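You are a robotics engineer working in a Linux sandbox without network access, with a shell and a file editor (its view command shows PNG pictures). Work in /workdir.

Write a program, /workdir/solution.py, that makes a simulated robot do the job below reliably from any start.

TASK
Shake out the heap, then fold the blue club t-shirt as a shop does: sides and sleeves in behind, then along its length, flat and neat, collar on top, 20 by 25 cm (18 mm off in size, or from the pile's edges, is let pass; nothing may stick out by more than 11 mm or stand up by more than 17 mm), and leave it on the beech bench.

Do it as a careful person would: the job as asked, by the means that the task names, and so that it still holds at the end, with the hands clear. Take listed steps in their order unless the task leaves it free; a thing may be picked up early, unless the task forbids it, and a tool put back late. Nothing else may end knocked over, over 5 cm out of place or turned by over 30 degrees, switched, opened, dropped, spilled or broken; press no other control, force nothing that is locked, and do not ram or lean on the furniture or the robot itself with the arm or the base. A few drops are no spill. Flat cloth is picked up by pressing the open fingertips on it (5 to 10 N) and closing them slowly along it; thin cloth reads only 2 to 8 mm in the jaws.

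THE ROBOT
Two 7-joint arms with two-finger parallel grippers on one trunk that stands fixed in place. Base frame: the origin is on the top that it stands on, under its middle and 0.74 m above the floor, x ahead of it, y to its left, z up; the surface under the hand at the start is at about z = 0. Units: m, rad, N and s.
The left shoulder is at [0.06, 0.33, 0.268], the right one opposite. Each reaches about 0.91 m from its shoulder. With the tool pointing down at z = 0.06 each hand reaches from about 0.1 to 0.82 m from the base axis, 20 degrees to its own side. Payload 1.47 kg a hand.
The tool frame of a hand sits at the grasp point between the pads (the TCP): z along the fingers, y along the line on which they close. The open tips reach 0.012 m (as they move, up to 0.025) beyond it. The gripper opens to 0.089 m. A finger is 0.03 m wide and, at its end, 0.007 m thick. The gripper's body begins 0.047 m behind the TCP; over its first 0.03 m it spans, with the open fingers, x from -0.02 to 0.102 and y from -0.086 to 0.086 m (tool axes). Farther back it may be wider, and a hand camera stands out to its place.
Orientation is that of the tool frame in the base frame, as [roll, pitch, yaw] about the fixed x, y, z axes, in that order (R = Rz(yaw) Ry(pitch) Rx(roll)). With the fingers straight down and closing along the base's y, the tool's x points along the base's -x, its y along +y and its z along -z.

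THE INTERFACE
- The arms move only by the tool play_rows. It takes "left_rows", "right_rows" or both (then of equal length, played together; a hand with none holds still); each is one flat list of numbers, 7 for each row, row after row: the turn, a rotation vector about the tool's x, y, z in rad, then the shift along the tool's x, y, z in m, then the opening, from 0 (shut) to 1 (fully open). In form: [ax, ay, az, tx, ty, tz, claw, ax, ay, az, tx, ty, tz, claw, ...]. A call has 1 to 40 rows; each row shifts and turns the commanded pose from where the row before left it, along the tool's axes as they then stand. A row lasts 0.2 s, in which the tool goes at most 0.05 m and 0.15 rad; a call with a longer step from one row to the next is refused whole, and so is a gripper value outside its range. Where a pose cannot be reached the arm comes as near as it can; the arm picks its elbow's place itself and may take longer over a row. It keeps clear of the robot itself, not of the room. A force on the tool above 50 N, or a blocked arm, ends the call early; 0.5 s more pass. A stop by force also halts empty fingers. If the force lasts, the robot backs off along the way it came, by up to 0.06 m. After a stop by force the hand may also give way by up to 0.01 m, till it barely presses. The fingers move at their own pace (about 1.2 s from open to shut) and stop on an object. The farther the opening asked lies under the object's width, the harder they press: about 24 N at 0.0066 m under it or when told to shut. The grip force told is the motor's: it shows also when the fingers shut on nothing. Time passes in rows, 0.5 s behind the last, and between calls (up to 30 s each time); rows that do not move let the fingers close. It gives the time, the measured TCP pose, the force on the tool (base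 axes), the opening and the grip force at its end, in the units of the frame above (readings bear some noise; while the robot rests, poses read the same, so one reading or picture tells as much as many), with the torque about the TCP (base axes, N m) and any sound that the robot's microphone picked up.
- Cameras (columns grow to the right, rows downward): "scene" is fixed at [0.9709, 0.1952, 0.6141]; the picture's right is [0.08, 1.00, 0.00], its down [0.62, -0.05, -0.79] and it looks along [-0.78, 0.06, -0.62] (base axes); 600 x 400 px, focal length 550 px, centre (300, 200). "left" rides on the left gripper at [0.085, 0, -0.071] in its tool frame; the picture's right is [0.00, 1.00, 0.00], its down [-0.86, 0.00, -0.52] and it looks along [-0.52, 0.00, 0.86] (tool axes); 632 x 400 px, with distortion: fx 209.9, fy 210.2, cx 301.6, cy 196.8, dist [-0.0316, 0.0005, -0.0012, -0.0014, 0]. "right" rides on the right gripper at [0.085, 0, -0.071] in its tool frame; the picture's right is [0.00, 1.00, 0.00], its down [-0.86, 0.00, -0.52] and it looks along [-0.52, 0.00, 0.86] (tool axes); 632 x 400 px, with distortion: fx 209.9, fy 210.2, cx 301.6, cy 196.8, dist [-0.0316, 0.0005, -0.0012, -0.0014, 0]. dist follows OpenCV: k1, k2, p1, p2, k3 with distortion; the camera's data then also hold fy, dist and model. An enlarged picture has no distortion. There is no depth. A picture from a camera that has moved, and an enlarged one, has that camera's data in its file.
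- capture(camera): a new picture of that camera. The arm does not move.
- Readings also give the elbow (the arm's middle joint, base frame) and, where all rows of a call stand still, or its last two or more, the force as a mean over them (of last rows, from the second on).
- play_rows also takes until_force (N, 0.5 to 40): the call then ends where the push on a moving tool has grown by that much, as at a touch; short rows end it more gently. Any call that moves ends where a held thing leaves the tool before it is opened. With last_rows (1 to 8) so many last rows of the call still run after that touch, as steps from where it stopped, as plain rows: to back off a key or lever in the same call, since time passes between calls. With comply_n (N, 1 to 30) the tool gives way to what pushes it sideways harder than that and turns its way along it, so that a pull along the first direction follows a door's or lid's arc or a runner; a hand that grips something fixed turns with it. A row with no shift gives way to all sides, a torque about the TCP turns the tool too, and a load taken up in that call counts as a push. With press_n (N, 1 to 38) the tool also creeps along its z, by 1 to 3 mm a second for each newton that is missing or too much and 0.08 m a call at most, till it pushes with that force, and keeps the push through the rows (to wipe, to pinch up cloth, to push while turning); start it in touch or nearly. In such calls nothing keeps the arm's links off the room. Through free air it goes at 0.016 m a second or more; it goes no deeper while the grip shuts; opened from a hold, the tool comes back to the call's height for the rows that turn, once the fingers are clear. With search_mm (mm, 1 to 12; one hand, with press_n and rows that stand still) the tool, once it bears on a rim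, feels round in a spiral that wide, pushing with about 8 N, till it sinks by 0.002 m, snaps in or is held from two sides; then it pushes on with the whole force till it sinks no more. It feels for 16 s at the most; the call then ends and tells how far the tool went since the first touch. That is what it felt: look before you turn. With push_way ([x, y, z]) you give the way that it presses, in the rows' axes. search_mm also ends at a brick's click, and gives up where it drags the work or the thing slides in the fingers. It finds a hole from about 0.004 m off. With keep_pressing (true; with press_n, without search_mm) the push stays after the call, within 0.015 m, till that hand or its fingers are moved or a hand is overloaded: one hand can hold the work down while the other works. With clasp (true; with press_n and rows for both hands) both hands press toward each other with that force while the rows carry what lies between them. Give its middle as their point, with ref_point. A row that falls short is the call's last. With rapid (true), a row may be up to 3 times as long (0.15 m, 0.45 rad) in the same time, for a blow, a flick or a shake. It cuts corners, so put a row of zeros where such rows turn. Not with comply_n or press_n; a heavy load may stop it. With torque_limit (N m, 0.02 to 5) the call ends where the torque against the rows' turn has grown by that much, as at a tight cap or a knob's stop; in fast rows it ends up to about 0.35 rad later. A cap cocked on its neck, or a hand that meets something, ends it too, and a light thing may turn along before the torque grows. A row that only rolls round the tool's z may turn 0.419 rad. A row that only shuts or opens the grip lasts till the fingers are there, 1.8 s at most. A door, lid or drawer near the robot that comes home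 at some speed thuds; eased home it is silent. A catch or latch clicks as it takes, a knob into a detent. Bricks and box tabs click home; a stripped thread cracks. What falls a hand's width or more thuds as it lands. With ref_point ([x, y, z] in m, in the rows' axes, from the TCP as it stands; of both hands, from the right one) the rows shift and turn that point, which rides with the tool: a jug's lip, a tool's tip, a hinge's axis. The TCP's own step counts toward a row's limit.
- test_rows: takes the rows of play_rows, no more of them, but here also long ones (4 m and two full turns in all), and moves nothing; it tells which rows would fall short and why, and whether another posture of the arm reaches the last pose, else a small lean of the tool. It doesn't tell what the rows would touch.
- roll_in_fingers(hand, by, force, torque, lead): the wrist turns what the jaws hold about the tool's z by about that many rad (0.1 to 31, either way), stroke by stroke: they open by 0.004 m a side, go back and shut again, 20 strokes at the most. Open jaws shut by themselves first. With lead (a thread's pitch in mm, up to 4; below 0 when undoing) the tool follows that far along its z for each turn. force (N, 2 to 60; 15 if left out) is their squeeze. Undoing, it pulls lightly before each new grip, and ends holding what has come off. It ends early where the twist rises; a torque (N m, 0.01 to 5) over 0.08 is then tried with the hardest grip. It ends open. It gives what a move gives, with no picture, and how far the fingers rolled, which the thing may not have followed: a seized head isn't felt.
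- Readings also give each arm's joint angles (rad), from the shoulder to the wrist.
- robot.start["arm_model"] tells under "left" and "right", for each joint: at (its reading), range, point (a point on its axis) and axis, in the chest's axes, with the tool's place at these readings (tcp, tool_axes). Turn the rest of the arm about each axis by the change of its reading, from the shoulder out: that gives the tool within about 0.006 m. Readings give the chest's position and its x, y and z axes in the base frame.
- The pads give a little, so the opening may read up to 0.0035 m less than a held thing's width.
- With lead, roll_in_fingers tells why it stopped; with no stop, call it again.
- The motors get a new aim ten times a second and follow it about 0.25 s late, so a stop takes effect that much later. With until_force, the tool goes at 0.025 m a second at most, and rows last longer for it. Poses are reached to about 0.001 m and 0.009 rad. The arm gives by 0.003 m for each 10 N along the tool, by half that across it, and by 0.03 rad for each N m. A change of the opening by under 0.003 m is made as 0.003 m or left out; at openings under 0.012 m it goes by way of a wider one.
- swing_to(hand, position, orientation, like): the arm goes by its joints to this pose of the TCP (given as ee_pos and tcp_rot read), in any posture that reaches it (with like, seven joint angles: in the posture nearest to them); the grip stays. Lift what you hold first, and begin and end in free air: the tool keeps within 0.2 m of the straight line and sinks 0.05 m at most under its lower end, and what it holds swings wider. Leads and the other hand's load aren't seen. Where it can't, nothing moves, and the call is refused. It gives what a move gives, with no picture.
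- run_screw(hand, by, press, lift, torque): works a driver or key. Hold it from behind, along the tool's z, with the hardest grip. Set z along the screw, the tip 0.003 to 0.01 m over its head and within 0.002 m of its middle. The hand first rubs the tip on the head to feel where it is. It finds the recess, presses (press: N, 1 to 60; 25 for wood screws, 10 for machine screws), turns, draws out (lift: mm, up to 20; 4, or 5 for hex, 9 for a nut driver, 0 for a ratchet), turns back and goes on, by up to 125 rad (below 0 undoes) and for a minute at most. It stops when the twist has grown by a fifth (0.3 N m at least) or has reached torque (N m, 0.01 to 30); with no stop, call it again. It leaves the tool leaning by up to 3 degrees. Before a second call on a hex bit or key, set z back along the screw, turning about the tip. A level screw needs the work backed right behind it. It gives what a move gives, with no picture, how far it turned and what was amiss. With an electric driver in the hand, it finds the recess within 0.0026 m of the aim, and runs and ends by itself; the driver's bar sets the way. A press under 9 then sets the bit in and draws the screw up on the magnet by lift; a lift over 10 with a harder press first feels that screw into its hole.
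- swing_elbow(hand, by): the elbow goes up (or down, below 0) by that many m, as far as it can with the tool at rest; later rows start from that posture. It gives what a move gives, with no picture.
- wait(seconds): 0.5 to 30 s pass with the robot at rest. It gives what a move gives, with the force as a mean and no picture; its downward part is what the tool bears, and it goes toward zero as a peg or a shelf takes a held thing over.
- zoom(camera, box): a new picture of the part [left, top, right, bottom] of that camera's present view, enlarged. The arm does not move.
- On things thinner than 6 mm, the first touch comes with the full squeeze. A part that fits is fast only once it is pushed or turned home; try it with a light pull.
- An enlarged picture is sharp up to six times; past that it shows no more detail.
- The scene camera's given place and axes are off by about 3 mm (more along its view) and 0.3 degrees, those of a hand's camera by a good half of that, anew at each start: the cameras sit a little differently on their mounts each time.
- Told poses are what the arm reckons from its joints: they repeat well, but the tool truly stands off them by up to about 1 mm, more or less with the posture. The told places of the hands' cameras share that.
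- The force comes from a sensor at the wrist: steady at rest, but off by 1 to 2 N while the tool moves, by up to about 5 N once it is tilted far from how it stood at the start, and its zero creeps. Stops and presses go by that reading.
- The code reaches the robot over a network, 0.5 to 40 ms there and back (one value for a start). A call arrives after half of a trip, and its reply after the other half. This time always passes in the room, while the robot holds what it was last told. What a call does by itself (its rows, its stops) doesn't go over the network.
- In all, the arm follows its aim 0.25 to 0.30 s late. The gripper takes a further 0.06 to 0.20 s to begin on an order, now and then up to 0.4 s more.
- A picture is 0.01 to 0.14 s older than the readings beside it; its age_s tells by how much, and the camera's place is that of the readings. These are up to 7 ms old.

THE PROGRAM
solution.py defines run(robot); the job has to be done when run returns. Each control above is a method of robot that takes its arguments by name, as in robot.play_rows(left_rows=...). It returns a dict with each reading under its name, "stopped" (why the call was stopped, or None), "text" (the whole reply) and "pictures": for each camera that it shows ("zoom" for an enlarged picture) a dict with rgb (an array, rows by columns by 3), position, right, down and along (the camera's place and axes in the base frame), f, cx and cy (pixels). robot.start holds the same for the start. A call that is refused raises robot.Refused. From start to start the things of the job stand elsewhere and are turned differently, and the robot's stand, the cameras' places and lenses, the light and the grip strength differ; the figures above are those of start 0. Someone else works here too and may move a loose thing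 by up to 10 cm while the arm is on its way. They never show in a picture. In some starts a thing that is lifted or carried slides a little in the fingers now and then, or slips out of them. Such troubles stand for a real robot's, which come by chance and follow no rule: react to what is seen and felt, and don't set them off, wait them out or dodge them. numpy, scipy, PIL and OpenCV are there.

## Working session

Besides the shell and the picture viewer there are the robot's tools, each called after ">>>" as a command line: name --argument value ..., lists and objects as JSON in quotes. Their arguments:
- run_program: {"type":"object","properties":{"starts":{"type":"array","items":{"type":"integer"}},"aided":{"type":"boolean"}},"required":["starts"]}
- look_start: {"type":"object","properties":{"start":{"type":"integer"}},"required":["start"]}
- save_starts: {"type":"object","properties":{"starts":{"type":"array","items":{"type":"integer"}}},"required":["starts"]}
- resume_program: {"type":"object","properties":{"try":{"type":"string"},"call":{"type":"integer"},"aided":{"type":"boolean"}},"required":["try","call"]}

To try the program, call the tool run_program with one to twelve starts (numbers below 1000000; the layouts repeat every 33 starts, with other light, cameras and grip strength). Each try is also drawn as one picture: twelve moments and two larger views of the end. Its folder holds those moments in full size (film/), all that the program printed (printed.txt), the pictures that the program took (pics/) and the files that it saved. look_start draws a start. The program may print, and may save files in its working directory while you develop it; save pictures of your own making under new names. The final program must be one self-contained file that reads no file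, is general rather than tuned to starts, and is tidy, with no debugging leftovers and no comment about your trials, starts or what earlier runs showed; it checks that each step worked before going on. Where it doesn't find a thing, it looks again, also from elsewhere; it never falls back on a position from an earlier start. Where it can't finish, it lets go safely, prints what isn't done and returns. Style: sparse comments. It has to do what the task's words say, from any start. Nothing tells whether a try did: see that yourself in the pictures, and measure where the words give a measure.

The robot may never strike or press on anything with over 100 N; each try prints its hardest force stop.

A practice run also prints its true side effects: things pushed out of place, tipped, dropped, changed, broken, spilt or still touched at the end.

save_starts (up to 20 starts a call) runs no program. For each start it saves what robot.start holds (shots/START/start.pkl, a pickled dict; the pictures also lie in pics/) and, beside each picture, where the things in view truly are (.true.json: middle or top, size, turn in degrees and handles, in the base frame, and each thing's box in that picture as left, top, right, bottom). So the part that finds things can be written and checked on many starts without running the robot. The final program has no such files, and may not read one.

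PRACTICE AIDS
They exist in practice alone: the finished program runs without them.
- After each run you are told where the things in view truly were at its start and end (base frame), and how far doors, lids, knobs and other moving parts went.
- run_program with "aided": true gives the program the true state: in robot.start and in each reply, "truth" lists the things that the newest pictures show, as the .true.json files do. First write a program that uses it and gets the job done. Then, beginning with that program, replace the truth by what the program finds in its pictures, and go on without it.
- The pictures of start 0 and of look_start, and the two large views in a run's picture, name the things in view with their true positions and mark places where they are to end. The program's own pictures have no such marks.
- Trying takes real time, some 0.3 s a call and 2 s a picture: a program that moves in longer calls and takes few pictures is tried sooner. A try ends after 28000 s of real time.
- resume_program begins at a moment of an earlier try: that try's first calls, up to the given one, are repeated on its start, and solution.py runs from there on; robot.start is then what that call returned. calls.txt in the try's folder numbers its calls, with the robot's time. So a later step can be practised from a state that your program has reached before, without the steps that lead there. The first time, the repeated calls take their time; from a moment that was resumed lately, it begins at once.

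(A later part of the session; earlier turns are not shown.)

View /workdir/pics/m.png

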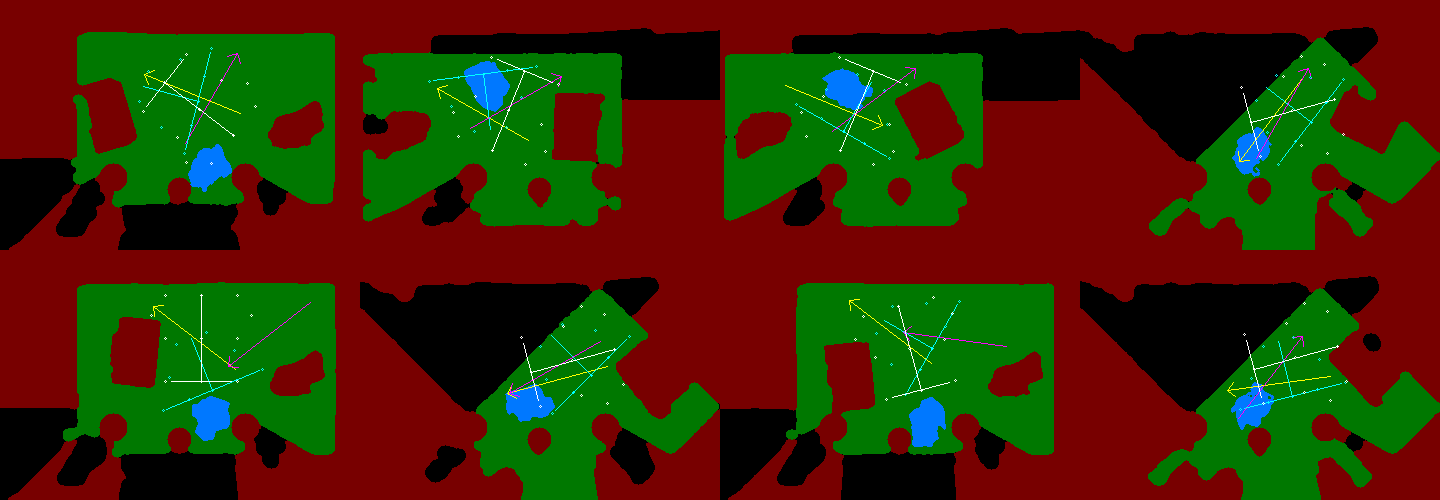

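```bash
cd /workdir; ls; wc -l src/*
```

```text
__pycache__
c1.py
dev.py
k1.py
lay.py
mont.py
pics
runs
shots
solution.py
src
start0
t_map.py
t_plan.py
  201 src/a_base.py
  180 src/b_see.py
  143 src/c_plan.py
  189 src/d_ops.py
   32 src/e1.py
   84 src/e2.py
   50 src/e3.py
   30 src/e4.py
  129 src/e5.py
   37 src/kin.py
   90 src/lib0.py
   31 src/vis0.py
 1196 total
```

```bash
cd /workdir; cat src/a_base.py src/b_see.py
```

```text
import pickle, time  # dev
import cv2
import numpy as np
from scipy import ndimage, optimize
from scipy.spatial.transform import Rotation

HANDS = ("left", "right")
SIDE = {"left": 1, "right": -1}
SHOULDER = {h: np.array([0.06, 0.33 * s]) for h, s in SIDE.items()}
SHOULDER_Z = 0.268
TIP = 0.025          # shut fingertips beyond the TCP
ARM = 0.625          # longest comfortable span from shoulder to wrist
WRIST_TURN = 2.7     # most yaw of a hand from its arm's heading
CLEAR_Z = 0.16       # fingertip height for travel
UP = np.array([0.0, 0.0, 1.0])
LOG, T0 = open("log.txt", "a"), time.time()  # dev
def note(*a): print(f"[{time.time() - T0:.0f}]", *[np.round(x, 3).tolist() if isinstance(x, (np.ndarray, float)) else x for x in a], file=LOG, flush=True)  # dev


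class Trouble(Exception):
    """A step went wrong in a way that a fresh look may mend."""


def norm(v):
    return np.linalg.norm(v, axis=-1)


def unit(v):
    v = np.asarray(v, float)
    return v / (norm(v)[..., None] + 1e-12)


def heading(v):
    return np.arctan2(v[..., 1], v[..., 0])


def way(angle):
    return np.stack([np.cos(angle), np.sin(angle)], -1)


def perp(v):
    return np.stack([-v[..., 1], v[..., 0]], -1)


def dot(a, b):
    return (a * b).sum(-1)


def wrap(angle):
    return (angle + np.pi) % (2 * np.pi) - np.pi


def pose(xy, z, yaw, lean=(0, 0), claw=0.0):
    """Fingertips at xy, z; the camera on the side that yaw points to; the fingers swung toward lean."""
    return np.array([*xy, z, yaw, *lean, claw], float)


def lifted(p, z=None, claw=None):
    return np.array([*p[:2], p[2] if z is None else z, *p[3:6], p[6] if claw is None else claw])


def tool(p):
    turn = Rotation.from_rotvec([p[5], -p[4], 0]) * Rotation.from_rotvec(UP * p[3])
    axes = turn.as_matrix() * [1, -1, -1]
    return p[:3] - TIP * axes[:, 2], axes


def wrist(r, z, tilt):
    """Reach and height over the shoulder of the wrist, for fingertips r out and swung outward by tilt."""
    return (r - 0.272 * np.sin(tilt) - 0.076 * np.cos(tilt),
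            z + 0.272 * np.cos(tilt) - 0.076 * np.sin(tilt) - SHOULDER_Z)


def easy_lean(hand, xy, z):
    """The least lean at which the arm holds a hand there, neither stretched nor cramped."""
    out = xy - SHOULDER[hand]
    tilts = np.array(sorted(np.arange(-0.4, 1.21, 0.02), key=abs))
    reach, height = wrist(norm(out), z, tilts)
    strain = np.maximum(np.hypot(reach, height) - ARM + 0.015, 0) + np.maximum(0.22 - reach, 0)
    return unit(out) * tilts[np.argmin(strain)]


class Arms:
    def __init__(self, robot):
        self.robot = robot
        self.state = robot.start
        self.claw = {h: min(self.gap(h) / 0.089, 1.0) for h in HANDS}

    def gap(self, hand):
        return self.state[hand + "_finger_gap"]

    def force(self, hand):
        return np.array(self.state[hand + "_force"])

    def joints(self, hand):
        return np.array(self.state[hand + "_joint angles"])

    def frame(self, hand):
        return (np.array(self.state[hand + "_ee_pos"]),
                Rotation.from_euler("xyz", self.state[hand + "_tcp_rot"]).as_matrix())

    def pose(self, hand):
        tcp, axes = self.frame(hand)
        tip, along = tcp + TIP * axes[:, 2], axes[:, 2]
        lean = unit(along[:2]) * np.arccos(np.clip(-along[2], -1, 1))
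        yaw = heading(Rotation.from_rotvec([-lean[1], lean[0], 0]).apply(axes[:, 0]))
        rough = heading(tip[:2] - SHOULDER[hand]) + SIDE[hand] * self.joints(hand)[6]
        return pose(tip[:2], tip[2], rough + wrap(yaw - rough), lean, self.claw[hand])

    def rows(self, hand, path):
        tcp, axes = self.frame(hand)
        rows = []
        for p in path:
            to, turned = tool(p)
            rows += [*Rotation.from_matrix(axes.T @ turned).as_rotvec(), *(axes.T @ (to - tcp)), p[6]]
            tcp, axes = to, turned
        return [float(v) for v in rows]

    def play(self, paths, **options):
        """Plays one pose a row; tells why the call stopped early, if it did."""
        count = len(next(iter(paths.values())))
        for first in range(0, count, 40):
            part = {h: path[first:first + 40] for h, path in paths.items()}
            self.state = self.robot.play_rows(**{h + "_rows": self.rows(h, p) for h, p in part.items()}, **options)
            self.claw.update({h: p[-1][6] for h, p in part.items()})
            note("   play", self.state["clock"], count, options, *[x for h in paths for x in (h[0], self.pose(h)[:3], self.gap(h), self.force(h), self.joints(h).round(1))], self.state["stopped"] or "")  # dev
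            if "out of reach" in self.state["text"]:
                note("   !!", [l for l in self.state["text"].split("\n") if "out of reach" in l])  # dev
                if any(norm(self.pose(h)[:3] - p[-1][:3]) > 0.012 or abs(self.pose(h)[3] - p[-1][3]) > 0.2
                       for h, p in part.items()):
                    raise Trouble("a hand fell short")
            if self.state["stopped"]:
                if "until_force" not in options or "limit" in self.state["stopped"] or "blocked" in self.state["stopped"]:
                    raise Trouble(self.state["stopped"])
                return self.state["stopped"]

    def paths(self, ways, step, turn):
        """Cuts equally many waypoints for each hand into rows."""
        points = {h: [self.pose(h), *w] for h, w in ways.items()}
        paths = {h: [] for h in ways}
        for i in range(len(next(iter(ways.values())))):
            legs = {h: p[i + 1] - p[i] for h, p in points.items()}
            count = max(max(norm(d[:3]) / step, (abs(d[3]) + norm(d[4:6])) / turn) for d in legs.values())
            count = max(1, int(np.ceil(count)))
            for h, leg in legs.items():
                paths[h] += [lifted(points[h][i] + leg * k / count, claw=points[h][i + 1][6])
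                             for k in range(1, count + 1)]
        return paths

    def move(self, ways, step=0.045, **options):
        if step > 0.045:
            return self.play(self.paths(ways, step, 0.3), rapid=True, **options)
        return self.play(self.paths(ways, step, 0.13), **options)

    def can(self, ways):
        paths = self.paths(ways, 0.15, 0.7)
        try:
            reply = self.robot.test_rows(**{h + "_rows": self.rows(h, p) for h, p in paths.items()})
        except self.robot.Refused as refusal:
            note("   test refused", str(refusal))  # dev
            return False
        if "fall short" in reply["text"]: note("   test:", reply["text"])  # dev
        return "would fall short" not in reply["text"]

    def route(self, hand, goal):
        """Up, round the arm's own base, and to above the goal."""
        start = self.pose(hand)
        start, end = lifted(start, max(start[2], CLEAR_Z)), lifted(goal, max(goal[2], CLEAR_Z))
        a, b = start[:2] - SHOULDER[hand], end[:2] - SHOULDER[hand]
        points = [start]
        for t in (0.25, 0.5, 0.75):
            p = lifted(start + (end - start) * t, claw=goal[6])
            p[:2] = SHOULDER[hand] + way(heading(a) + (heading(b) - heading(a)) * t) * (norm(a) + (norm(b) - norm(a)) * t)
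            points.append(p)
        return points + [end]

    def travel(self, goals):
        self.move({h: self.route(h, goal) for h, goal in goals.items()}, 0.07)

    def tidy(self, hand):
        """Brings the elbow back over the arm's line where it has wandered."""
        joints = self.joints(hand)
        if abs(joints[2] * np.sin(joints[1] + 0.18 * np.sign(joints[1]))) < 0.45 and abs(joints[4]) < 1.0 and abs(joints[2]) < 1.2:
            return
        p = self.pose(hand)
        out = heading(p[:2] - SHOULDER[hand])
        like = [-SIDE[hand] * out, -0.3, 0, 1.9, 0, 1.4, SIDE[hand] * wrap(p[3] - out)]
        try:
            self.state = self.robot.swing_to(hand=hand, position=self.state[hand + "_ee_pos"],
                                             orientation=self.state[hand + "_tcp_rot"], like=[float(v) for v in like])
            note("   tidy", self.state["clock"], hand, joints, self.joints(hand))  # dev
        except self.robot.Refused as refusal:
            note("   tidy refused", str(refusal))  # dev

    def picture(self, camera):
        reply = self.robot.capture(camera=camera)
        if "truth" in reply: self.truth = reply["truth"]  # dev
        return reply["pictures"][camera]

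    def zoom(self, camera, box):
        return self.robot.zoom(camera=camera, box=[int(v) for v in box])["pictures"]["zoom"]


def project(pic, points):
    d = points - pic["position"]
    depth = np.maximum(d @ pic["along"], 1e-3)
    x, y = d @ pic["right"] / depth, d @ pic["down"] / depth
    if "dist" in pic:
        k1, k2, p1, p2, _ = pic["dist"]
        r2 = np.minimum(x * x + y * y, 6.0)
        k = 1 + k1 * r2 + k2 * r2 * r2
        x, y = x * k + 2 * p1 * x * y + p2 * (r2 + 2 * x * x), y * k + p1 * (r2 + 2 * y * y) + 2 * p2 * x * y
    return np.stack([pic["f"] * x + pic["cx"], pic.get("fy", pic["f"]) * y + pic["cy"]], -1)


class Grid:
    """Square cells on the bench's plane; rows run along x, columns along y."""

    def __init__(self, low, high, cell):
        self.low, self.cell = np.array(low, float), cell
        self.shape = tuple(np.ceil((np.array(high) - self.low) / cell).astype(int))

    def points(self):
        return self.xy(np.moveaxis(np.indices(self.shape, np.float32), 0, -1))

    def xy(self, index):
        return self.low + index * self.cell

    def index(self, xy):
        return (xy - self.low) / self.cell

    def at(self, field, xy):
        i = np.rint(self.index(xy)).astype(int)
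        return field[np.clip(i[..., 0], 0, self.shape[0] - 1), np.clip(i[..., 1], 0, self.shape[1] - 1)]

    def pixels(self, pic, z=0.0):
        xy = self.points()
        return (project(pic, np.dstack([xy, np.full(self.shape, z)])) - 0.5).astype(np.float32)

    def depth(self, mask):
        """Signed distance into the mask."""
        return (ndimage.distance_transform_edt(mask) - ndimage.distance_transform_edt(~mask)) * self.cell


def sample(image, pixels):
    return cv2.remap(image, pixels[..., 0], pixels[..., 1], cv2.INTER_LINEAR)


def disc(radius):
    return cv2.getStructuringElement(cv2.MORPH_ELLIPSE, (2 * radius + 1, 2 * radius + 1))


def morph(mask, operation, radius):
    return cv2.morphologyEx(mask.astype(np.uint8), operation, disc(radius)) > 0


def largest(mask):
    labels, count = ndimage.label(mask)
    return labels == 1 + np.argmax(np.bincount(labels.ravel())[1:]) if count else mask


def logs(rgb, blur):
    return np.log(cv2.GaussianBlur(rgb.astype(np.float32), (0, 0), blur) + 4)


def blueness(rgb, blur=0.8):
    light = logs(rgb, blur)
    return light[..., 2] - light[..., 0]


def past_fingers(pic):
    """Where a hand's camera sees past its own open gripper."""
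    mask = np.ones(pic["rgb"].shape[:2], np.uint8)
    outline = [(0, 400), (0, 385), (110, 315), (195, 222), (228, 222), (235, 275), (195, 342), (412, 342),
               (370, 275), (375, 222), (408, 222), (490, 315), (632, 385), (632, 400)]
    cv2.fillPoly(mask, [np.array(outline)], 0)
    return mask


class Bench:
    """A map of the bench: where cloth may lie, and what the hands must keep off."""

    def __init__(self, pics):
        grid = self.grid = Grid((-0.3, -0.9), (0.95, 0.9), 0.005)
        views = []
        for pic in pics:
            pixels = grid.pixels(pic)
            light = sample(logs(pic["rgb"], 1.2), pixels)
            seen = (sample(past_fingers(pic), pixels) > 0) & (light[..., 0] > np.log(30))
            views.append((seen, light[..., 0] - light[..., 1], light[..., 1] - light[..., 2]))
        blue = [seen & (rg + gb < -0.15) for seen, rg, gb in views]
        self.shirt = largest(morph(sum(blue) >= min(2, len(pics)), cv2.MORPH_OPEN, 1))
        if not self.shirt.any():
            raise Trouble("the shirt is not in view")
        outside = -grid.depth(self.shirt)
        wood, floor, other = (np.zeros(grid.shape) for _ in range(3))
        for (seen, rg, gb), shirt in zip(views, blue):
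            ring = seen & (outside > 0.02) & (outside < 0.12) & (gb > 0.15)
            if ring.sum() < 100:
                continue
            ring &= gb > 0.7 * np.percentile(gb[ring], 80)
            tint = gb - np.median(gb[ring])
            red = rg - 0.5 * gb
            red = cv2.GaussianBlur(red - np.median(red[ring]), (0, 0), 1.2)
            is_wood = seen & (tint > -0.13) & (tint < 0.2) & (red < 0.04) & (red > -0.08)
            is_floor = seen & (tint > -0.1) & (tint < 0.3) & (red >= 0.04) & (red < 0.25)
            wood += is_wood | shirt
            floor += morph(is_floor, cv2.MORPH_OPEN, 2)
            other += seen & ~is_wood & ~is_floor & ~shirt
        self.votes = wood, floor, other  # dev
        free = morph((2 * wood > other) & (wood > floor), cv2.MORPH_CLOSE, 2) | self.shirt
        free = morph(free, cv2.MORPH_OPEN, 5)
        labels, _ = ndimage.label(free)
        free = labels == np.bincount(labels[self.shirt & free], minlength=2).argmax()
        void = morph(~free & (floor + wood > 0), cv2.MORPH_OPEN, 7)
        xy = grid.points()
        body = (norm(xy) < 0.06) | (norm(xy - SHOULDER["left"]) < 0.07) | (norm(xy - SHOULDER["right"]) < 0.07)
        self.free = free & ~body
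        self.solid = morph(~free & ~void, cv2.MORPH_OPEN, 2) | body
        self.room_field, self.air_field = grid.depth(self.free), grid.depth(~self.solid)

    def room(self, xy):
        return self.grid.at(self.room_field, xy)

    def air(self, xy):
        return self.grid.at(self.air_field, xy)


class Shape:
    """The shirt as seen from above: its mask, and its outline anticlockwise in steps of STEP."""
    STEP = 0.002

    def __init__(self, whole, tiles):
        coarse = Grid((-0.3, -0.9), (0.95, 0.9), 0.004)
        xy = coarse.points()[self.find(whole, coarse)]
        grid = self.grid = Grid(xy.min(0) - 0.03, xy.max(0) + 0.03, 0.0005)
        total = sample(whole["rgb"], grid.pixels(whole, 0.004)).astype(np.float32) * 1e-3
        weight = np.full(grid.shape, 1e-3, np.float32)
        for tile in tiles:
            pixels = grid.pixels(tile, 0.004)
            rows, cols = tile["rgb"].shape[:2]
            inside = np.minimum(np.minimum(pixels[..., 0], cols - 1 - pixels[..., 0]),
                                np.minimum(pixels[..., 1], rows - 1 - pixels[..., 1]))
            share = np.clip((inside - 2) / 20, 0, 1)
            total += sample(tile["rgb"], pixels) * share[..., None]
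            weight += share
        self.rgb = total / weight[..., None]
        self.blue = blueness(self.rgb, 1.5)
        level = np.percentile(self.blue, 90) * 0.5 + np.percentile(self.blue, 10) * 0.5
        mask = largest(morph(morph(self.blue > level, cv2.MORPH_OPEN, 2), cv2.MORPH_CLOSE, 3))
        self.mask = ndimage.binary_fill_holes(mask)
        self.area = self.mask.sum() * grid.cell ** 2
        self.middle = grid.xy(np.array(ndimage.center_of_mass(self.mask)))
        self.depth_field = grid.depth(self.mask)
        ring = cv2.findContours(self.mask.astype(np.uint8), cv2.RETR_EXTERNAL, cv2.CHAIN_APPROX_NONE)[0][0]
        ring = ndimage.gaussian_filter1d(grid.xy(ring[:, 0, ::-1]), 3, axis=0, mode="wrap")
        if dot(perp(ring), np.roll(ring, -1, 0)).sum() < 0:
            ring = ring[::-1]
        run = np.r_[0, np.cumsum(norm(np.diff(ring, axis=0)))]
        self.outline = np.stack([np.interp(np.arange(0, run[-1], self.STEP), run, ring[:, k]) for k in (0, 1)], 1)

    @staticmethod
    def find(pic, grid):
        pixels = grid.pixels(pic, 0.004)
        blue = (sample(blueness(pic["rgb"]), pixels) > 0.15) & (sample(past_fingers(pic), pixels) > 0)
        mask = largest(morph(blue, cv2.MORPH_OPEN, 1))
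        if mask.sum() * grid.cell ** 2 < 0.006:
            raise Trouble("the shirt is not in view")
        return mask

    def depth(self, xy):
        return self.grid.at(self.depth_field, xy)

    def corners(self, reach=0.03, least=0.6):
        """Convex corners of the outline as (index, point, outward direction, turn)."""
        k = int(reach / self.STEP)
        before = unit(self.outline - np.roll(self.outline, k, 0))
        after = unit(np.roll(self.outline, -k, 0) - self.outline)
        turn = wrap(heading(after) - heading(before))
        peaks = np.flatnonzero((turn > least) & (turn == ndimage.maximum_filter1d(turn, k + 1, mode="wrap")))
        return [(i, self.outline[i], unit(before[i] - after[i]), turn[i]) for i in peaks]
```

```bash
cd /workdir; cat src/c_plan.py src/d_ops.py src/e5.py
```

```text
def over(value, limit):
    return np.maximum(value - limit, 0)


def off_line(point, a, b):
    t = np.clip(dot(point - a, b - a) / (dot(b - a, b - a) + 1e-9), 0, 1)
    return norm(a + (b - a) * t[..., None] - point)


def arm_strain(hand, xy, farthest):
    """How far a hand at xy is beyond what its arm does with ease, in metres."""
    r = norm(xy - SHOULDER[hand])
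    return (over(r, farthest) + over(0.24, r) + over(0.16, norm(xy)) + over(0.12, off_line(np.zeros(2), SHOULDER[hand], xy))
            + over(0.2, norm(xy - SHOULDER[hand] * [1, -1])) + over(-0.05, xy[..., 0] - 0.1))


def pair_strain(left, right, farthest):
    a, b = SHOULDER["left"], SHOULDER["right"]
    apart = np.minimum(off_line(left, a * 0 + b, right), off_line(right, a, left))
    crossed = ((dot(perp(left - a), b - a) * dot(perp(left - a), right - a) < 0)
               & (dot(perp(right - b), a - b) * dot(perp(right - b), left - b) < 0))
    return (arm_strain("left", left, farthest) + arm_strain("right", right, farthest)
            + over(0.16, np.where(crossed, -apart, apart)))


def either_way(p, q, farthest=0.69):
    return np.minimum(pair_strain(p, q, farthest), pair_strain(q, p, farthest))


HAND_OUTLINE = np.array([(0.105, 0.025), (0.105, -0.025), (0.06, 0), (0.035, 0.065), (0.035, -0.065),
                         (-0.035, 0.065), (-0.035, -0.065), (-0.045, 0)])


def hand_outline(p):
    return p[:2] - 0.09 * p[4:6] + HAND_OUTLINE @ np.array([way(p[3]), perp(way(p[3]))])


def pinch_lean(hand, xy, yaw):
    """Leans a stretched arm's hand about the line on which it closes, so that both fingers still touch."""
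    out, along = xy - SHOULDER[hand], way(yaw)
    for tilt in np.arange(0, 0.41, 0.05):
        lean = along * np.sign(dot(along, out)) * tilt
        top = out - 0.272 * np.sin(tilt) * unit(lean)
        radial = dot(unit(top), lean)
        if np.hypot(norm(top) - 0.076 * np.cos(radial), 0.272 * np.cos(tilt) - 0.076 * np.sin(radial) - SHOULDER_Z) < ARM:
            break
    return lean


def turn_wrists(bench, ways):
    """Picks for each hand the half turn that keeps its wrist in range and its camera clear."""
    options = {}
    for hand, points in ways.items():
        options[hand] = []
        for half in range(-4, 5):
            turned = np.array(points) + [0, 0, 0, half * np.pi, 0, 0, 0]
            out = heading(turned[:, :2] - SHOULDER[hand])
            twist = np.abs(turned[:, 3] - out)
            if twist[0] > WRIST_TURN:
                continue
            turned[:, 3] = np.clip(turned[:, 3], out - WRIST_TURN, out + WRIST_TURN)
            knock = sum(over(0.01, bench.air(hand_outline(p))).max() for p in turned if p[2] < 0.06)
            options[hand].append((knock + 0.03 * over(twist.max(), WRIST_TURN) + 0.004 * over(twist.max(), 1.6), turned))
    if len(ways) == 1:
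        (hand, found), = options.items()
        cost, points = min(found, key=lambda o: o[0])
        return cost, {hand: list(points)}
    best = np.inf, None
    for left_cost, left in options["left"]:
        for right_cost, right in options["right"]:
            apart = min(norm(hand_outline(p)[:, None] - hand_outline(q)).min() for p, q in zip(left, right))
            cost = left_cost + right_cost + over(0.07, apart)
            if cost < best[0]:
                best = cost, {"left": list(left), "right": list(right)}
    return best


class Places:
    """Every place and turn at which the cloth might be laid, to be costed all at once."""

    def __init__(self, bench):
        self.bench = bench
        xy = Grid((0.1, -0.6), (0.75, 0.6), 0.015).points().reshape(-1, 2)
        xy = xy[bench.room(xy) > 0.015]
        turns = np.radians(np.arange(0, 360, 7.5))
        self.middle, self.trail = np.repeat(xy, len(turns), 0), np.tile(way(turns), (len(xy), 1))
        self.cost = np.zeros(len(self.middle))

    def at(self, across, behind):
        return self.middle + across * perp(self.trail) + behind * self.trail

    def need_room(self, points, weight=1.0):
        for across, behind in points:
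            room = self.bench.room(self.at(across, behind))
            self.cost += weight * (over(0.015, room) + 0.05 * over(0.06, room))

    def keep(self, chosen):
        self.middle, self.trail, self.cost = self.middle[chosen], self.trail[chosen], self.cost[chosen]

    def ranked(self, count):
        """The cheapest places, each well apart from those before it."""
        cost = self.cost.copy()
        for _ in range(count):
            i = np.argmin(cost)
            yield i
            cost[(norm(self.middle - self.middle[i]) < 0.04) & (dot(self.trail, self.trail[i]) > 0.97)] = np.inf


def plan_cone(bench, hand, length=0.52):
    """Where one hand should trail the hanging shirt out, so that two hands then reach its ends."""
    places = Places(bench)
    places.need_room([(0, 0), (0, 0.13), (0.06, 0.25), (-0.06, 0.25), (0.08, 0.4), (-0.08, 0.4), (0, length)])
    places.keep(np.argsort(places.cost)[:20000])
    end, far = places.at(0, 0), places.at(0, length - 0.04)
    places.cost += 2 * (arm_strain(hand, end, 0.68) + arm_strain(hand, far, 0.7) + arm_strain(hand, places.at(0, length / 2), 0.7)
                        + over(0.07, bench.air(end)) + over(0.07, bench.air(far)))
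    places.cost += either_way(end, far, 0.67) + either_way(end, places.at(0, length - 0.12), 0.67)
    i = np.argmin(places.cost)
    note("   cone cost", places.cost[i])  # dev
    return places.middle[i], places.trail[i]


def plan_curtain(bench, span, drop, outline, pairs, side=0):
    """Places for laying what two hands hold; side, unless 0, says on which side of them it must trail."""
    places = Places(bench)
    places.need_room(outline)
    places.keep(np.argsort(places.cost)[:30000])
    costs = []
    for s in (1, -1):
        cost = np.full(len(places.cost), 0.0 if side in (0, s) else 9.0)
        for behind, farthest in ((0, 0.72), (drop / 2, 0.8), (drop - 0.05, 0.82)):
            cost += 2 * pair_strain(places.at(s * span / 2, behind), places.at(-s * span / 2, behind), farthest)
        costs.append(cost)
    places.cost += np.minimum(*costs)
    for s in (1, -1):
        places.cost += 2 * over(0.065, bench.air(places.at(s * span / 2, 0)))
    for weight, options in pairs:
        places.cost += weight * np.min([either_way(places.at(*p), places.at(*q)) for p, q in options], 0)
    for i in places.ranked(5):
        note("   curtain cost", places.cost[i])  # dev
        yield places.middle[i], places.trail[i], 1 if costs[0][i] < costs[1][i] else -1


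OPEN = 0.5
PRESS = 7


class Grip:
    """A pinch at xy whose fingers close across the direction ridge; the hand drifts by shift as they close."""

    def __init__(self, xy, ridge, shift=(0, 0)):
        self.xy, self.yaw, self.shift = np.array(xy), heading(ridge), np.array(shift, float)

    def pose(self, hand):
        return pose(self.xy, 0.008, self.yaw, pinch_lean(hand, self.xy, self.yaw), OPEN)


def corner_grip(point, outward, inset=0.022):
    return Grip(point - inset * outward, outward, -0.008 * outward)


def edge_grip(point, outward, inset=0.028):
    return Grip(point - inset * outward, perp(outward), -0.022 * outward)


def airborne(hand, xy, z, yaw):
    return pose(xy, z, yaw, easy_lean(hand, xy, z))


class Worker:
    def __init__(self, robot):
        self.arms = Arms(robot)
        self.bench = None
        self.spot = None

    def survey(self):
        arms, pics = self.arms, []
        for x, y in ((0.27, 0.13), (0.40, 0.27)):
            arms.travel({h: pose((x, y * s), 0.46, 0, (0.28, 0), 1) for h, s in SIDE.items()})
            for hand in HANDS:
                arms.tidy(hand)
                pics.append(arms.picture(hand))
        self.bench = Bench(pics)
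        self.spot = self.bench.grid.points()[self.bench.shirt].mean(0)

    def look(self):
        """Views the shirt from above with one hand, the other standing aside."""
        arms = self.arms
        hand = min(HANDS, key=lambda h: abs(norm(self.spot - SHOULDER[h]) - 0.45) + 3 * arm_strain(h, self.spot, 9))
        out = self.spot - SHOULDER[hand]
        r = np.clip(norm(out) - 0.03, 0.3, 0.52)
        xy = SHOULDER[hand] + unit(out) * r
        if norm(xy) < 0.24:
            xy = np.array([np.sqrt(0.24 ** 2 - xy[1] ** 2), xy[1]])
        sight = self.spot - xy - 0.06 * unit(out)
        lean = 0.3 * unit(out) + unit(sight) * np.arctan2(norm(sight), 0.58)
        goals = {h: pose(SHOULDER[h] + 0.36 * way(0.25 * s), 0.33, 0.25 * s, claw=1) for h, s in SIDE.items()}
        goals[hand] = pose(xy, 0.46, heading(out), lean, 1)
        arms.travel(goals)
        for h in HANDS:
            arms.tidy(h)
        whole = arms.picture(hand)
        coarse = Grid((-0.3, -0.9), (0.95, 0.9), 0.004)
        found = morph(Shape.find(whole, coarse), cv2.MORPH_DILATE, 3)
        pixels = coarse.pixels(whole)[found]
        low, size = pixels.min(0), np.ptp(pixels, axis=0)
        tile = np.array([142, 90])
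        count = np.ceil((size - 6) / (tile - 6)).astype(int)
        tiles = []
        for i, j in np.ndindex(*count):
            corner = low + size / 2 - tile / 2 + (np.array([i, j]) - (count - 1) / 2) * (tile - 6)
            corner = np.clip(corner, 0, np.array(whole["rgb"].shape[1::-1]) - tile)
            if ((pixels > corner + 3) & (pixels < corner + tile - 3)).all(1).any():
                tiles.append(arms.zoom(hand, [*corner, *(corner + tile)]))
        shape = Shape(whole, tiles)
        self.spot = (shape.outline.min(0) + shape.outline.max(0)) / 2
        self.looks = getattr(self, "looks", 0) + 1  # dev
        pickle.dump((whole, tiles, getattr(arms, "truth", None)), open(f"look{self.looks:02d}.pkl", "wb"))  # dev
        note("LOOK", self.looks, arms.state["clock"], hand, "area", shape.area)  # dev
        return shape

    def approach(self, ways):
        return {h: self.arms.route(h, w[0]) + [lifted(w[0], 0.03)] + w[1:] for h, w in ways.items()}

    def pinch(self, poses, grips):
        arms = self.arms
        arms.move({h: arms.route(h, p) + [lifted(p, 0.09)] for h, p in poses.items()}, 0.07)
        arms.move({h: [lifted(p, 0.03), p] for h, p in poses.items()}, 0.035)
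        paths = {}
        for hand, grip in grips.items():
            p = arms.pose(hand)
            closing = [lifted(p + np.r_[grip.shift * t, 0, 0, 0, 0, 0], claw=max(0, OPEN * (1 - t))) for t in self.closing]
            paths[hand] = [p] * 4 + closing
        arms.play(paths, press_n=PRESS)
        if min(arms.gap(h) for h in grips) < 0.0006:
            raise Trouble("a pinch caught nothing")

    def release(self, hands):
        arms = self.arms
        poses = {h: arms.pose(h) for h in hands}
        arms.play({h: [lifted(p, p[2] + dz, OPEN) for dz in (0.002, 0.004, 0.006, 0.02, 0.05, 0.09)] for h, p in poses.items()})

    def shake(self, ways):
        paths = self.arms.paths(ways, 0.08, 0.3)
        for path in paths.values():
            top = path[-1]
            low = lifted(top, top[2] - 0.08)
            path += [top, low, low, top, top, low, low, top]
        self.arms.play(paths, rapid=True)

    def trail(self, hand, grip):
        """Lifts the shirt by one point, shakes it, and trails it out on the bench."""
        end, behind = plan_cone(self.bench, hand)
        start = grip.pose(hand)
        yaw = heading(behind) + np.pi * round((start[3] - heading(behind)) / np.pi)
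        clear = start[:2] + unit(end + 0.25 * behind - start[:2]) * min(0.1, norm(end + 0.25 * behind - start[:2]))
        points = [start, airborne(hand, clear, 0.25, start[3]), airborne(hand, end + 0.46 * behind, 0.58, yaw),
                  airborne(hand, end + 0.25 * behind, 0.27, yaw), airborne(hand, end + 0.04 * behind, 0.04, yaw),
                  airborne(hand, end, 0.018, yaw)]
        cost, ways = turn_wrists(self.bench, {hand: points})
        note("  trail", hand, cost, np.array(ways[hand]))  # dev
        self.stand_aside(hand)
        if cost > 0.03 or not self.arms.can(self.approach(ways)):
            return False
        self.pinch({hand: ways[hand][0]}, {hand: grip})
        self.shake({hand: ways[hand][1:3]})
        self.arms.move({hand: ways[hand][3:]}, 0.055)
        self.release([hand])
        self.spot = end + 0.25 * behind
        return True

    def stand_aside(self, busy):
        hand = HANDS[busy == "left"]
        s = SIDE[hand]
        aside = pose(SHOULDER[hand] + 0.33 * way(0.9 * s), 0.3, 0.9 * s, claw=1)
        if norm(self.arms.pose(hand)[:3] - aside[:3]) > 0.02:
            self.arms.travel({hand: aside})

    def spread(self, grips, span, drop, outline, pairs, side=0):
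        """Lifts the shirt by two points, draws it taut, shakes it and lays it down trailing."""
        arms = self.arms
        starts = {h: g.pose(h) for h, g in grips.items()}
        line = starts["left"][:2] - starts["right"][:2]
        for end, behind, s in plan_curtain(self.bench, span, drop, outline, pairs, side):
            across = s * perp(behind)
            turn = wrap(heading(across) - heading(line))
            middle = (starts["left"][:2] + starts["right"][:2]) / 2

            def waypoints(hand, width, yaw):
                def at(centre, z, share=1.0, width=width):
                    return airborne(hand, centre + SIDE[hand] * width / 2 * way(heading(line) + turn * share), z, yaw + turn * share)
                return [at(0.7 * middle + 0.3 * (end + drop / 2 * behind), 0.22, 0.35, min(width, norm(line))),
                        at(end + drop / 2 * behind, drop + 0.07), at(end + (drop - 0.05) * behind, drop + 0.03),
                        at(end + drop / 2 * behind, drop / 2 + 0.02), at(end + 0.04 * behind, 0.04), at(end, 0.018)]

            cost, ways = turn_wrists(self.bench, {h: [p] + waypoints(h, span, p[3]) for h, p in starts.items()})
            note("  spread", cost, end, behind, s, turn)  # dev
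            if cost < 0.04 and arms.can(self.approach(ways)):
                break
        else:
            return False

        def narrowed(width):
            return {h: [airborne(h, p[:2], p[2], q[3]) for p, q in zip(waypoints(h, width, 0), ways[h][1:])] for h in HANDS}

        self.pinch({h: w[0] for h, w in ways.items()}, grips)
        width = min(span - 0.02, norm(line))
        arms.move({h: w[:2] for h, w in narrowed(width).items()}, 0.08)
        arms.move({h: [arms.pose(h) + np.r_[SIDE[h] * across * (span + 0.05 - width) / 2, 0, 0, 0, 0, 0]] for h in HANDS},
                  0.005, until_force=2.5)
        width = norm(arms.pose("left")[:2] - arms.pose("right")[:2]) - 0.012
        note("  taut", span, norm(line), width + 0.012, arms.force("left"), arms.force("right"))  # dev
        ways = narrowed(width)
        self.shake({h: w[1:2] for h, w in ways.items()})
        arms.picture("scene")  # dev
        arms.move({h: w[2:] for h, w in ways.items()}, 0.05)
        self.release(HANDS)
        self.spot = end + drop / 2 * behind
        self.held = [ways[h][-1][:2] for h in HANDS]
        return True

    def recover(self):
        arms = self.arms
        for _ in range(2):
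            try:
                arms.play({h: [lifted(arms.pose(h), claw=OPEN if arms.claw[h] < OPEN else None)] for h in HANDS})
                arms.move({h: [lifted(arms.pose(h), max(arms.pose(h)[2], CLEAR_Z))] for h in HANDS})
                return
            except Trouble as trouble:
                note("recover:", str(trouble))  # dev

def truth_of(w):
    T = w.arms.truth
    T = T["things"] if isinstance(T, dict) else T
    return [t for t in T if "t-shirt" in t["name"]][0]


def assign(a, b):
    c1, c2 = pair_strain(a.xy, b.xy, 0.72), pair_strain(b.xy, a.xy, 0.72)
    return (c1, {"left": a, "right": b}) if c1 <= c2 else (c2, {"left": b, "right": a})


def single(w, ranked):
    for score, c in ranked[:4]:
        g = corner_grip(c[1], c[2], 0.02)
        for hand in sorted(HANDS, key=lambda h: arm_strain(h, g.xy, 0.68) + 0.1 * norm(g.xy - SHOULDER[h])):
            if arm_strain(hand, g.xy, 0.72) < 0.04 and w.trail(hand, g):
                return True
    return False


def curtain(w, grips, span=None, drop=None, side=0, tee=None):
    d = norm(grips["left"].xy - grips["right"].xy)
    span = span or min(d + 0.02, 0.52)
    drop = drop or float(np.interp(span, (0.3, 0.5), (0.42, 0.28)))
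    a = span / 2
    if span > 0.42 and tee is None:
        outline = [(a + .02, 0), (-a - .02, 0), (0, 0), (a / 2, 0), (-a / 2, 0), (a * .7, drop * .5), (-a * .7, drop * .5), (.08, drop), (-.08, drop)]
        pairs = [(1, [((a, 0), (0, drop))]), (1, [((-a, 0), (0, drop))])]
    else:
        outline = [(x, y) for x in (-0.18, 0, 0.18) for y in (0, drop / 2, drop)] + [(x, y) for x in (-0.25, 0.25) for y in ([tee] if tee else [0.15, 0.3])]
        pairs = [(0.5, [((x, 0), (x, drop - 0.08))]) for x in (a, -a)] + [(0.5, [((a, drop - .03), (-a, drop - .03))])]
    return w.spread(grips, span, drop, outline, pairs, side)


def run(robot):
    w = Worker(robot)
    seed = int(abs(robot.start["pictures"]["scene"]["position"][0]) * 1e4)
    w.closing = [(1,), (0.2, 0.4, 0.6, 0.8, 1, 1.15, 1.3)][seed % 2]
    mode, top = (seed // 2) % 2, (seed // 4) % 2
    note("variant closing", seed % 2, "edge", mode, "top", top)
    w.survey()
    stage, ops = "heap", 0
    for it in range(9):
        try:
            s = w.look()
            t = truth_of(w)
            note("TRUTH", t["lies_open"], t["own_corners"], t["neck"], stage)
            if ops >= 6 or w.arms.state["clock"] > 165:
                break
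            C = np.array(t["own_corners"])[:, :2]
            cs = s.corners()
            easy = lambda p: min(arm_strain(h, p, 0.68) for h in HANDS) + over(0.05, w.bench.air(p))
            done = False
            if stage == "heap":
                done = single(w, sorted([(-norm(c[1] - s.middle) - 0.03 * c[3] + 2 * easy(c[1]), c) for c in cs], key=lambda x: x[0]))
                stage = "cone" if done else stage
            elif stage in ("cone", "cone2"):
                a, b = max(((a, b) for a in cs for b in cs), key=lambda p: norm(p[0][1] - p[1][1]))
                here = w.last_release
                if norm(a[1] - here) > norm(b[1] - here):
                    a, b = b, a
                note("cone length", norm(a[1] - b[1]))
                if norm(a[1] - b[1]) > 0.47 or stage == "cone2":
                    cost, grips = assign(corner_grip(a[1], a[2]), corner_grip(b[1], b[2]))
                    done = cost < 0.04 and curtain(w, grips)
                    stage = "curtain" if done else stage
                if not done:
                    done = single(w, [(0, b), (0, a)])
                    stage = "cone2"
            else:
                if stage == "hem":
                    neck = np.array(t["neck"][:2])
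                    up = unit(neck - C[:2].mean(0))
                    if top:
                        g = [corner_grip(p, unit(unit(p - neck) + 0.6 * up)) for p in C[2:]]
                        span = 0.47
                    else:
                        g = []
                        for p in C[2:]:
                            ref = C[:2].mean(0) + perp(up) * np.sign(dot(perp(up), p - neck)) * 0.135
                            near = s.outline[np.abs(dot(s.outline - ref, perp(up))) < 0.004]
                            g.append(edge_grip(near[np.argmax(near @ up)], up))
                        span = 0.27
                    cost, grips = assign(*g)
                    note("top cost", cost)
                    done = cost < 0.04 and curtain(w, grips, span, 0.42, tee=0.09)
                    stage = "top" if done else stage
                if not done and norm(C[0] - C[1]) > 0.15 and s.depth(C[:2]).max() < 0.02:
                    g = []
                    for p, q in ((C[0], C[1]), (C[1], C[0])):
                        c = min(cs, key=lambda c: norm(c[1] - p))
                        out = perp(unit(q - p))
                        out = out * np.sign(dot(out, p - s.middle))
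                        if mode and t["lies_open"] > 0.6:
                            g.append(edge_grip(p + 0.018 * unit(q - p), out))
                        else:
                            g.append(corner_grip(p, c[2] if norm(c[1] - p) < 0.03 else unit(p - s.middle)))
                    cost, grips = assign(*g)
                    note("hem cost", cost)
                    done = cost < 0.04 and curtain(w, grips, 0.30, 0.43, tee=0.33)
                    stage = "hem" if done else stage
                if not done:
                    ends = [min(cs, key=lambda c: norm(c[1] - p)) for p in w.held]
                    n = perp(unit(w.held[0] - w.held[1]))
                    deep = sorted(cs, key=lambda c: -abs(dot(c[1] - w.held[0], n)) - 0.03 * c[3])
                    options = []
                    for rank, c in enumerate(deep[:3]):
                        for e in ends + deep[:3]:
                            d = norm(e[1] - c[1])
                            if d > 0.18:
                                cost, grips = assign(corner_grip(c[1], c[2]), corner_grip(e[1], e[2]))
                                options.append((3 * cost + 0.05 * rank + 0.3 * abs(d - 0.32), cost, grips))
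                    for _, cost, grips in sorted(options, key=lambda o: o[0])[:3]:
                        if cost < 0.04 and curtain(w, grips):
                            done, stage = True, "curtain"
                            break
                if not done:
                    done = single(w, sorted([(-norm(c[1] - s.middle) + 2 * easy(c[1]), c) for c in cs], key=lambda x: x[0]))
                    stage = "cone2"
            if done:
                ops += 1
                w.last_release = min((w.arms.pose(h) for h in HANDS), key=lambda p: p[2])[:2]
            else:
                note("nothing feasible")
                break
        except Trouble as e:
            note("TROUBLE", str(e))
            w.recover()
```

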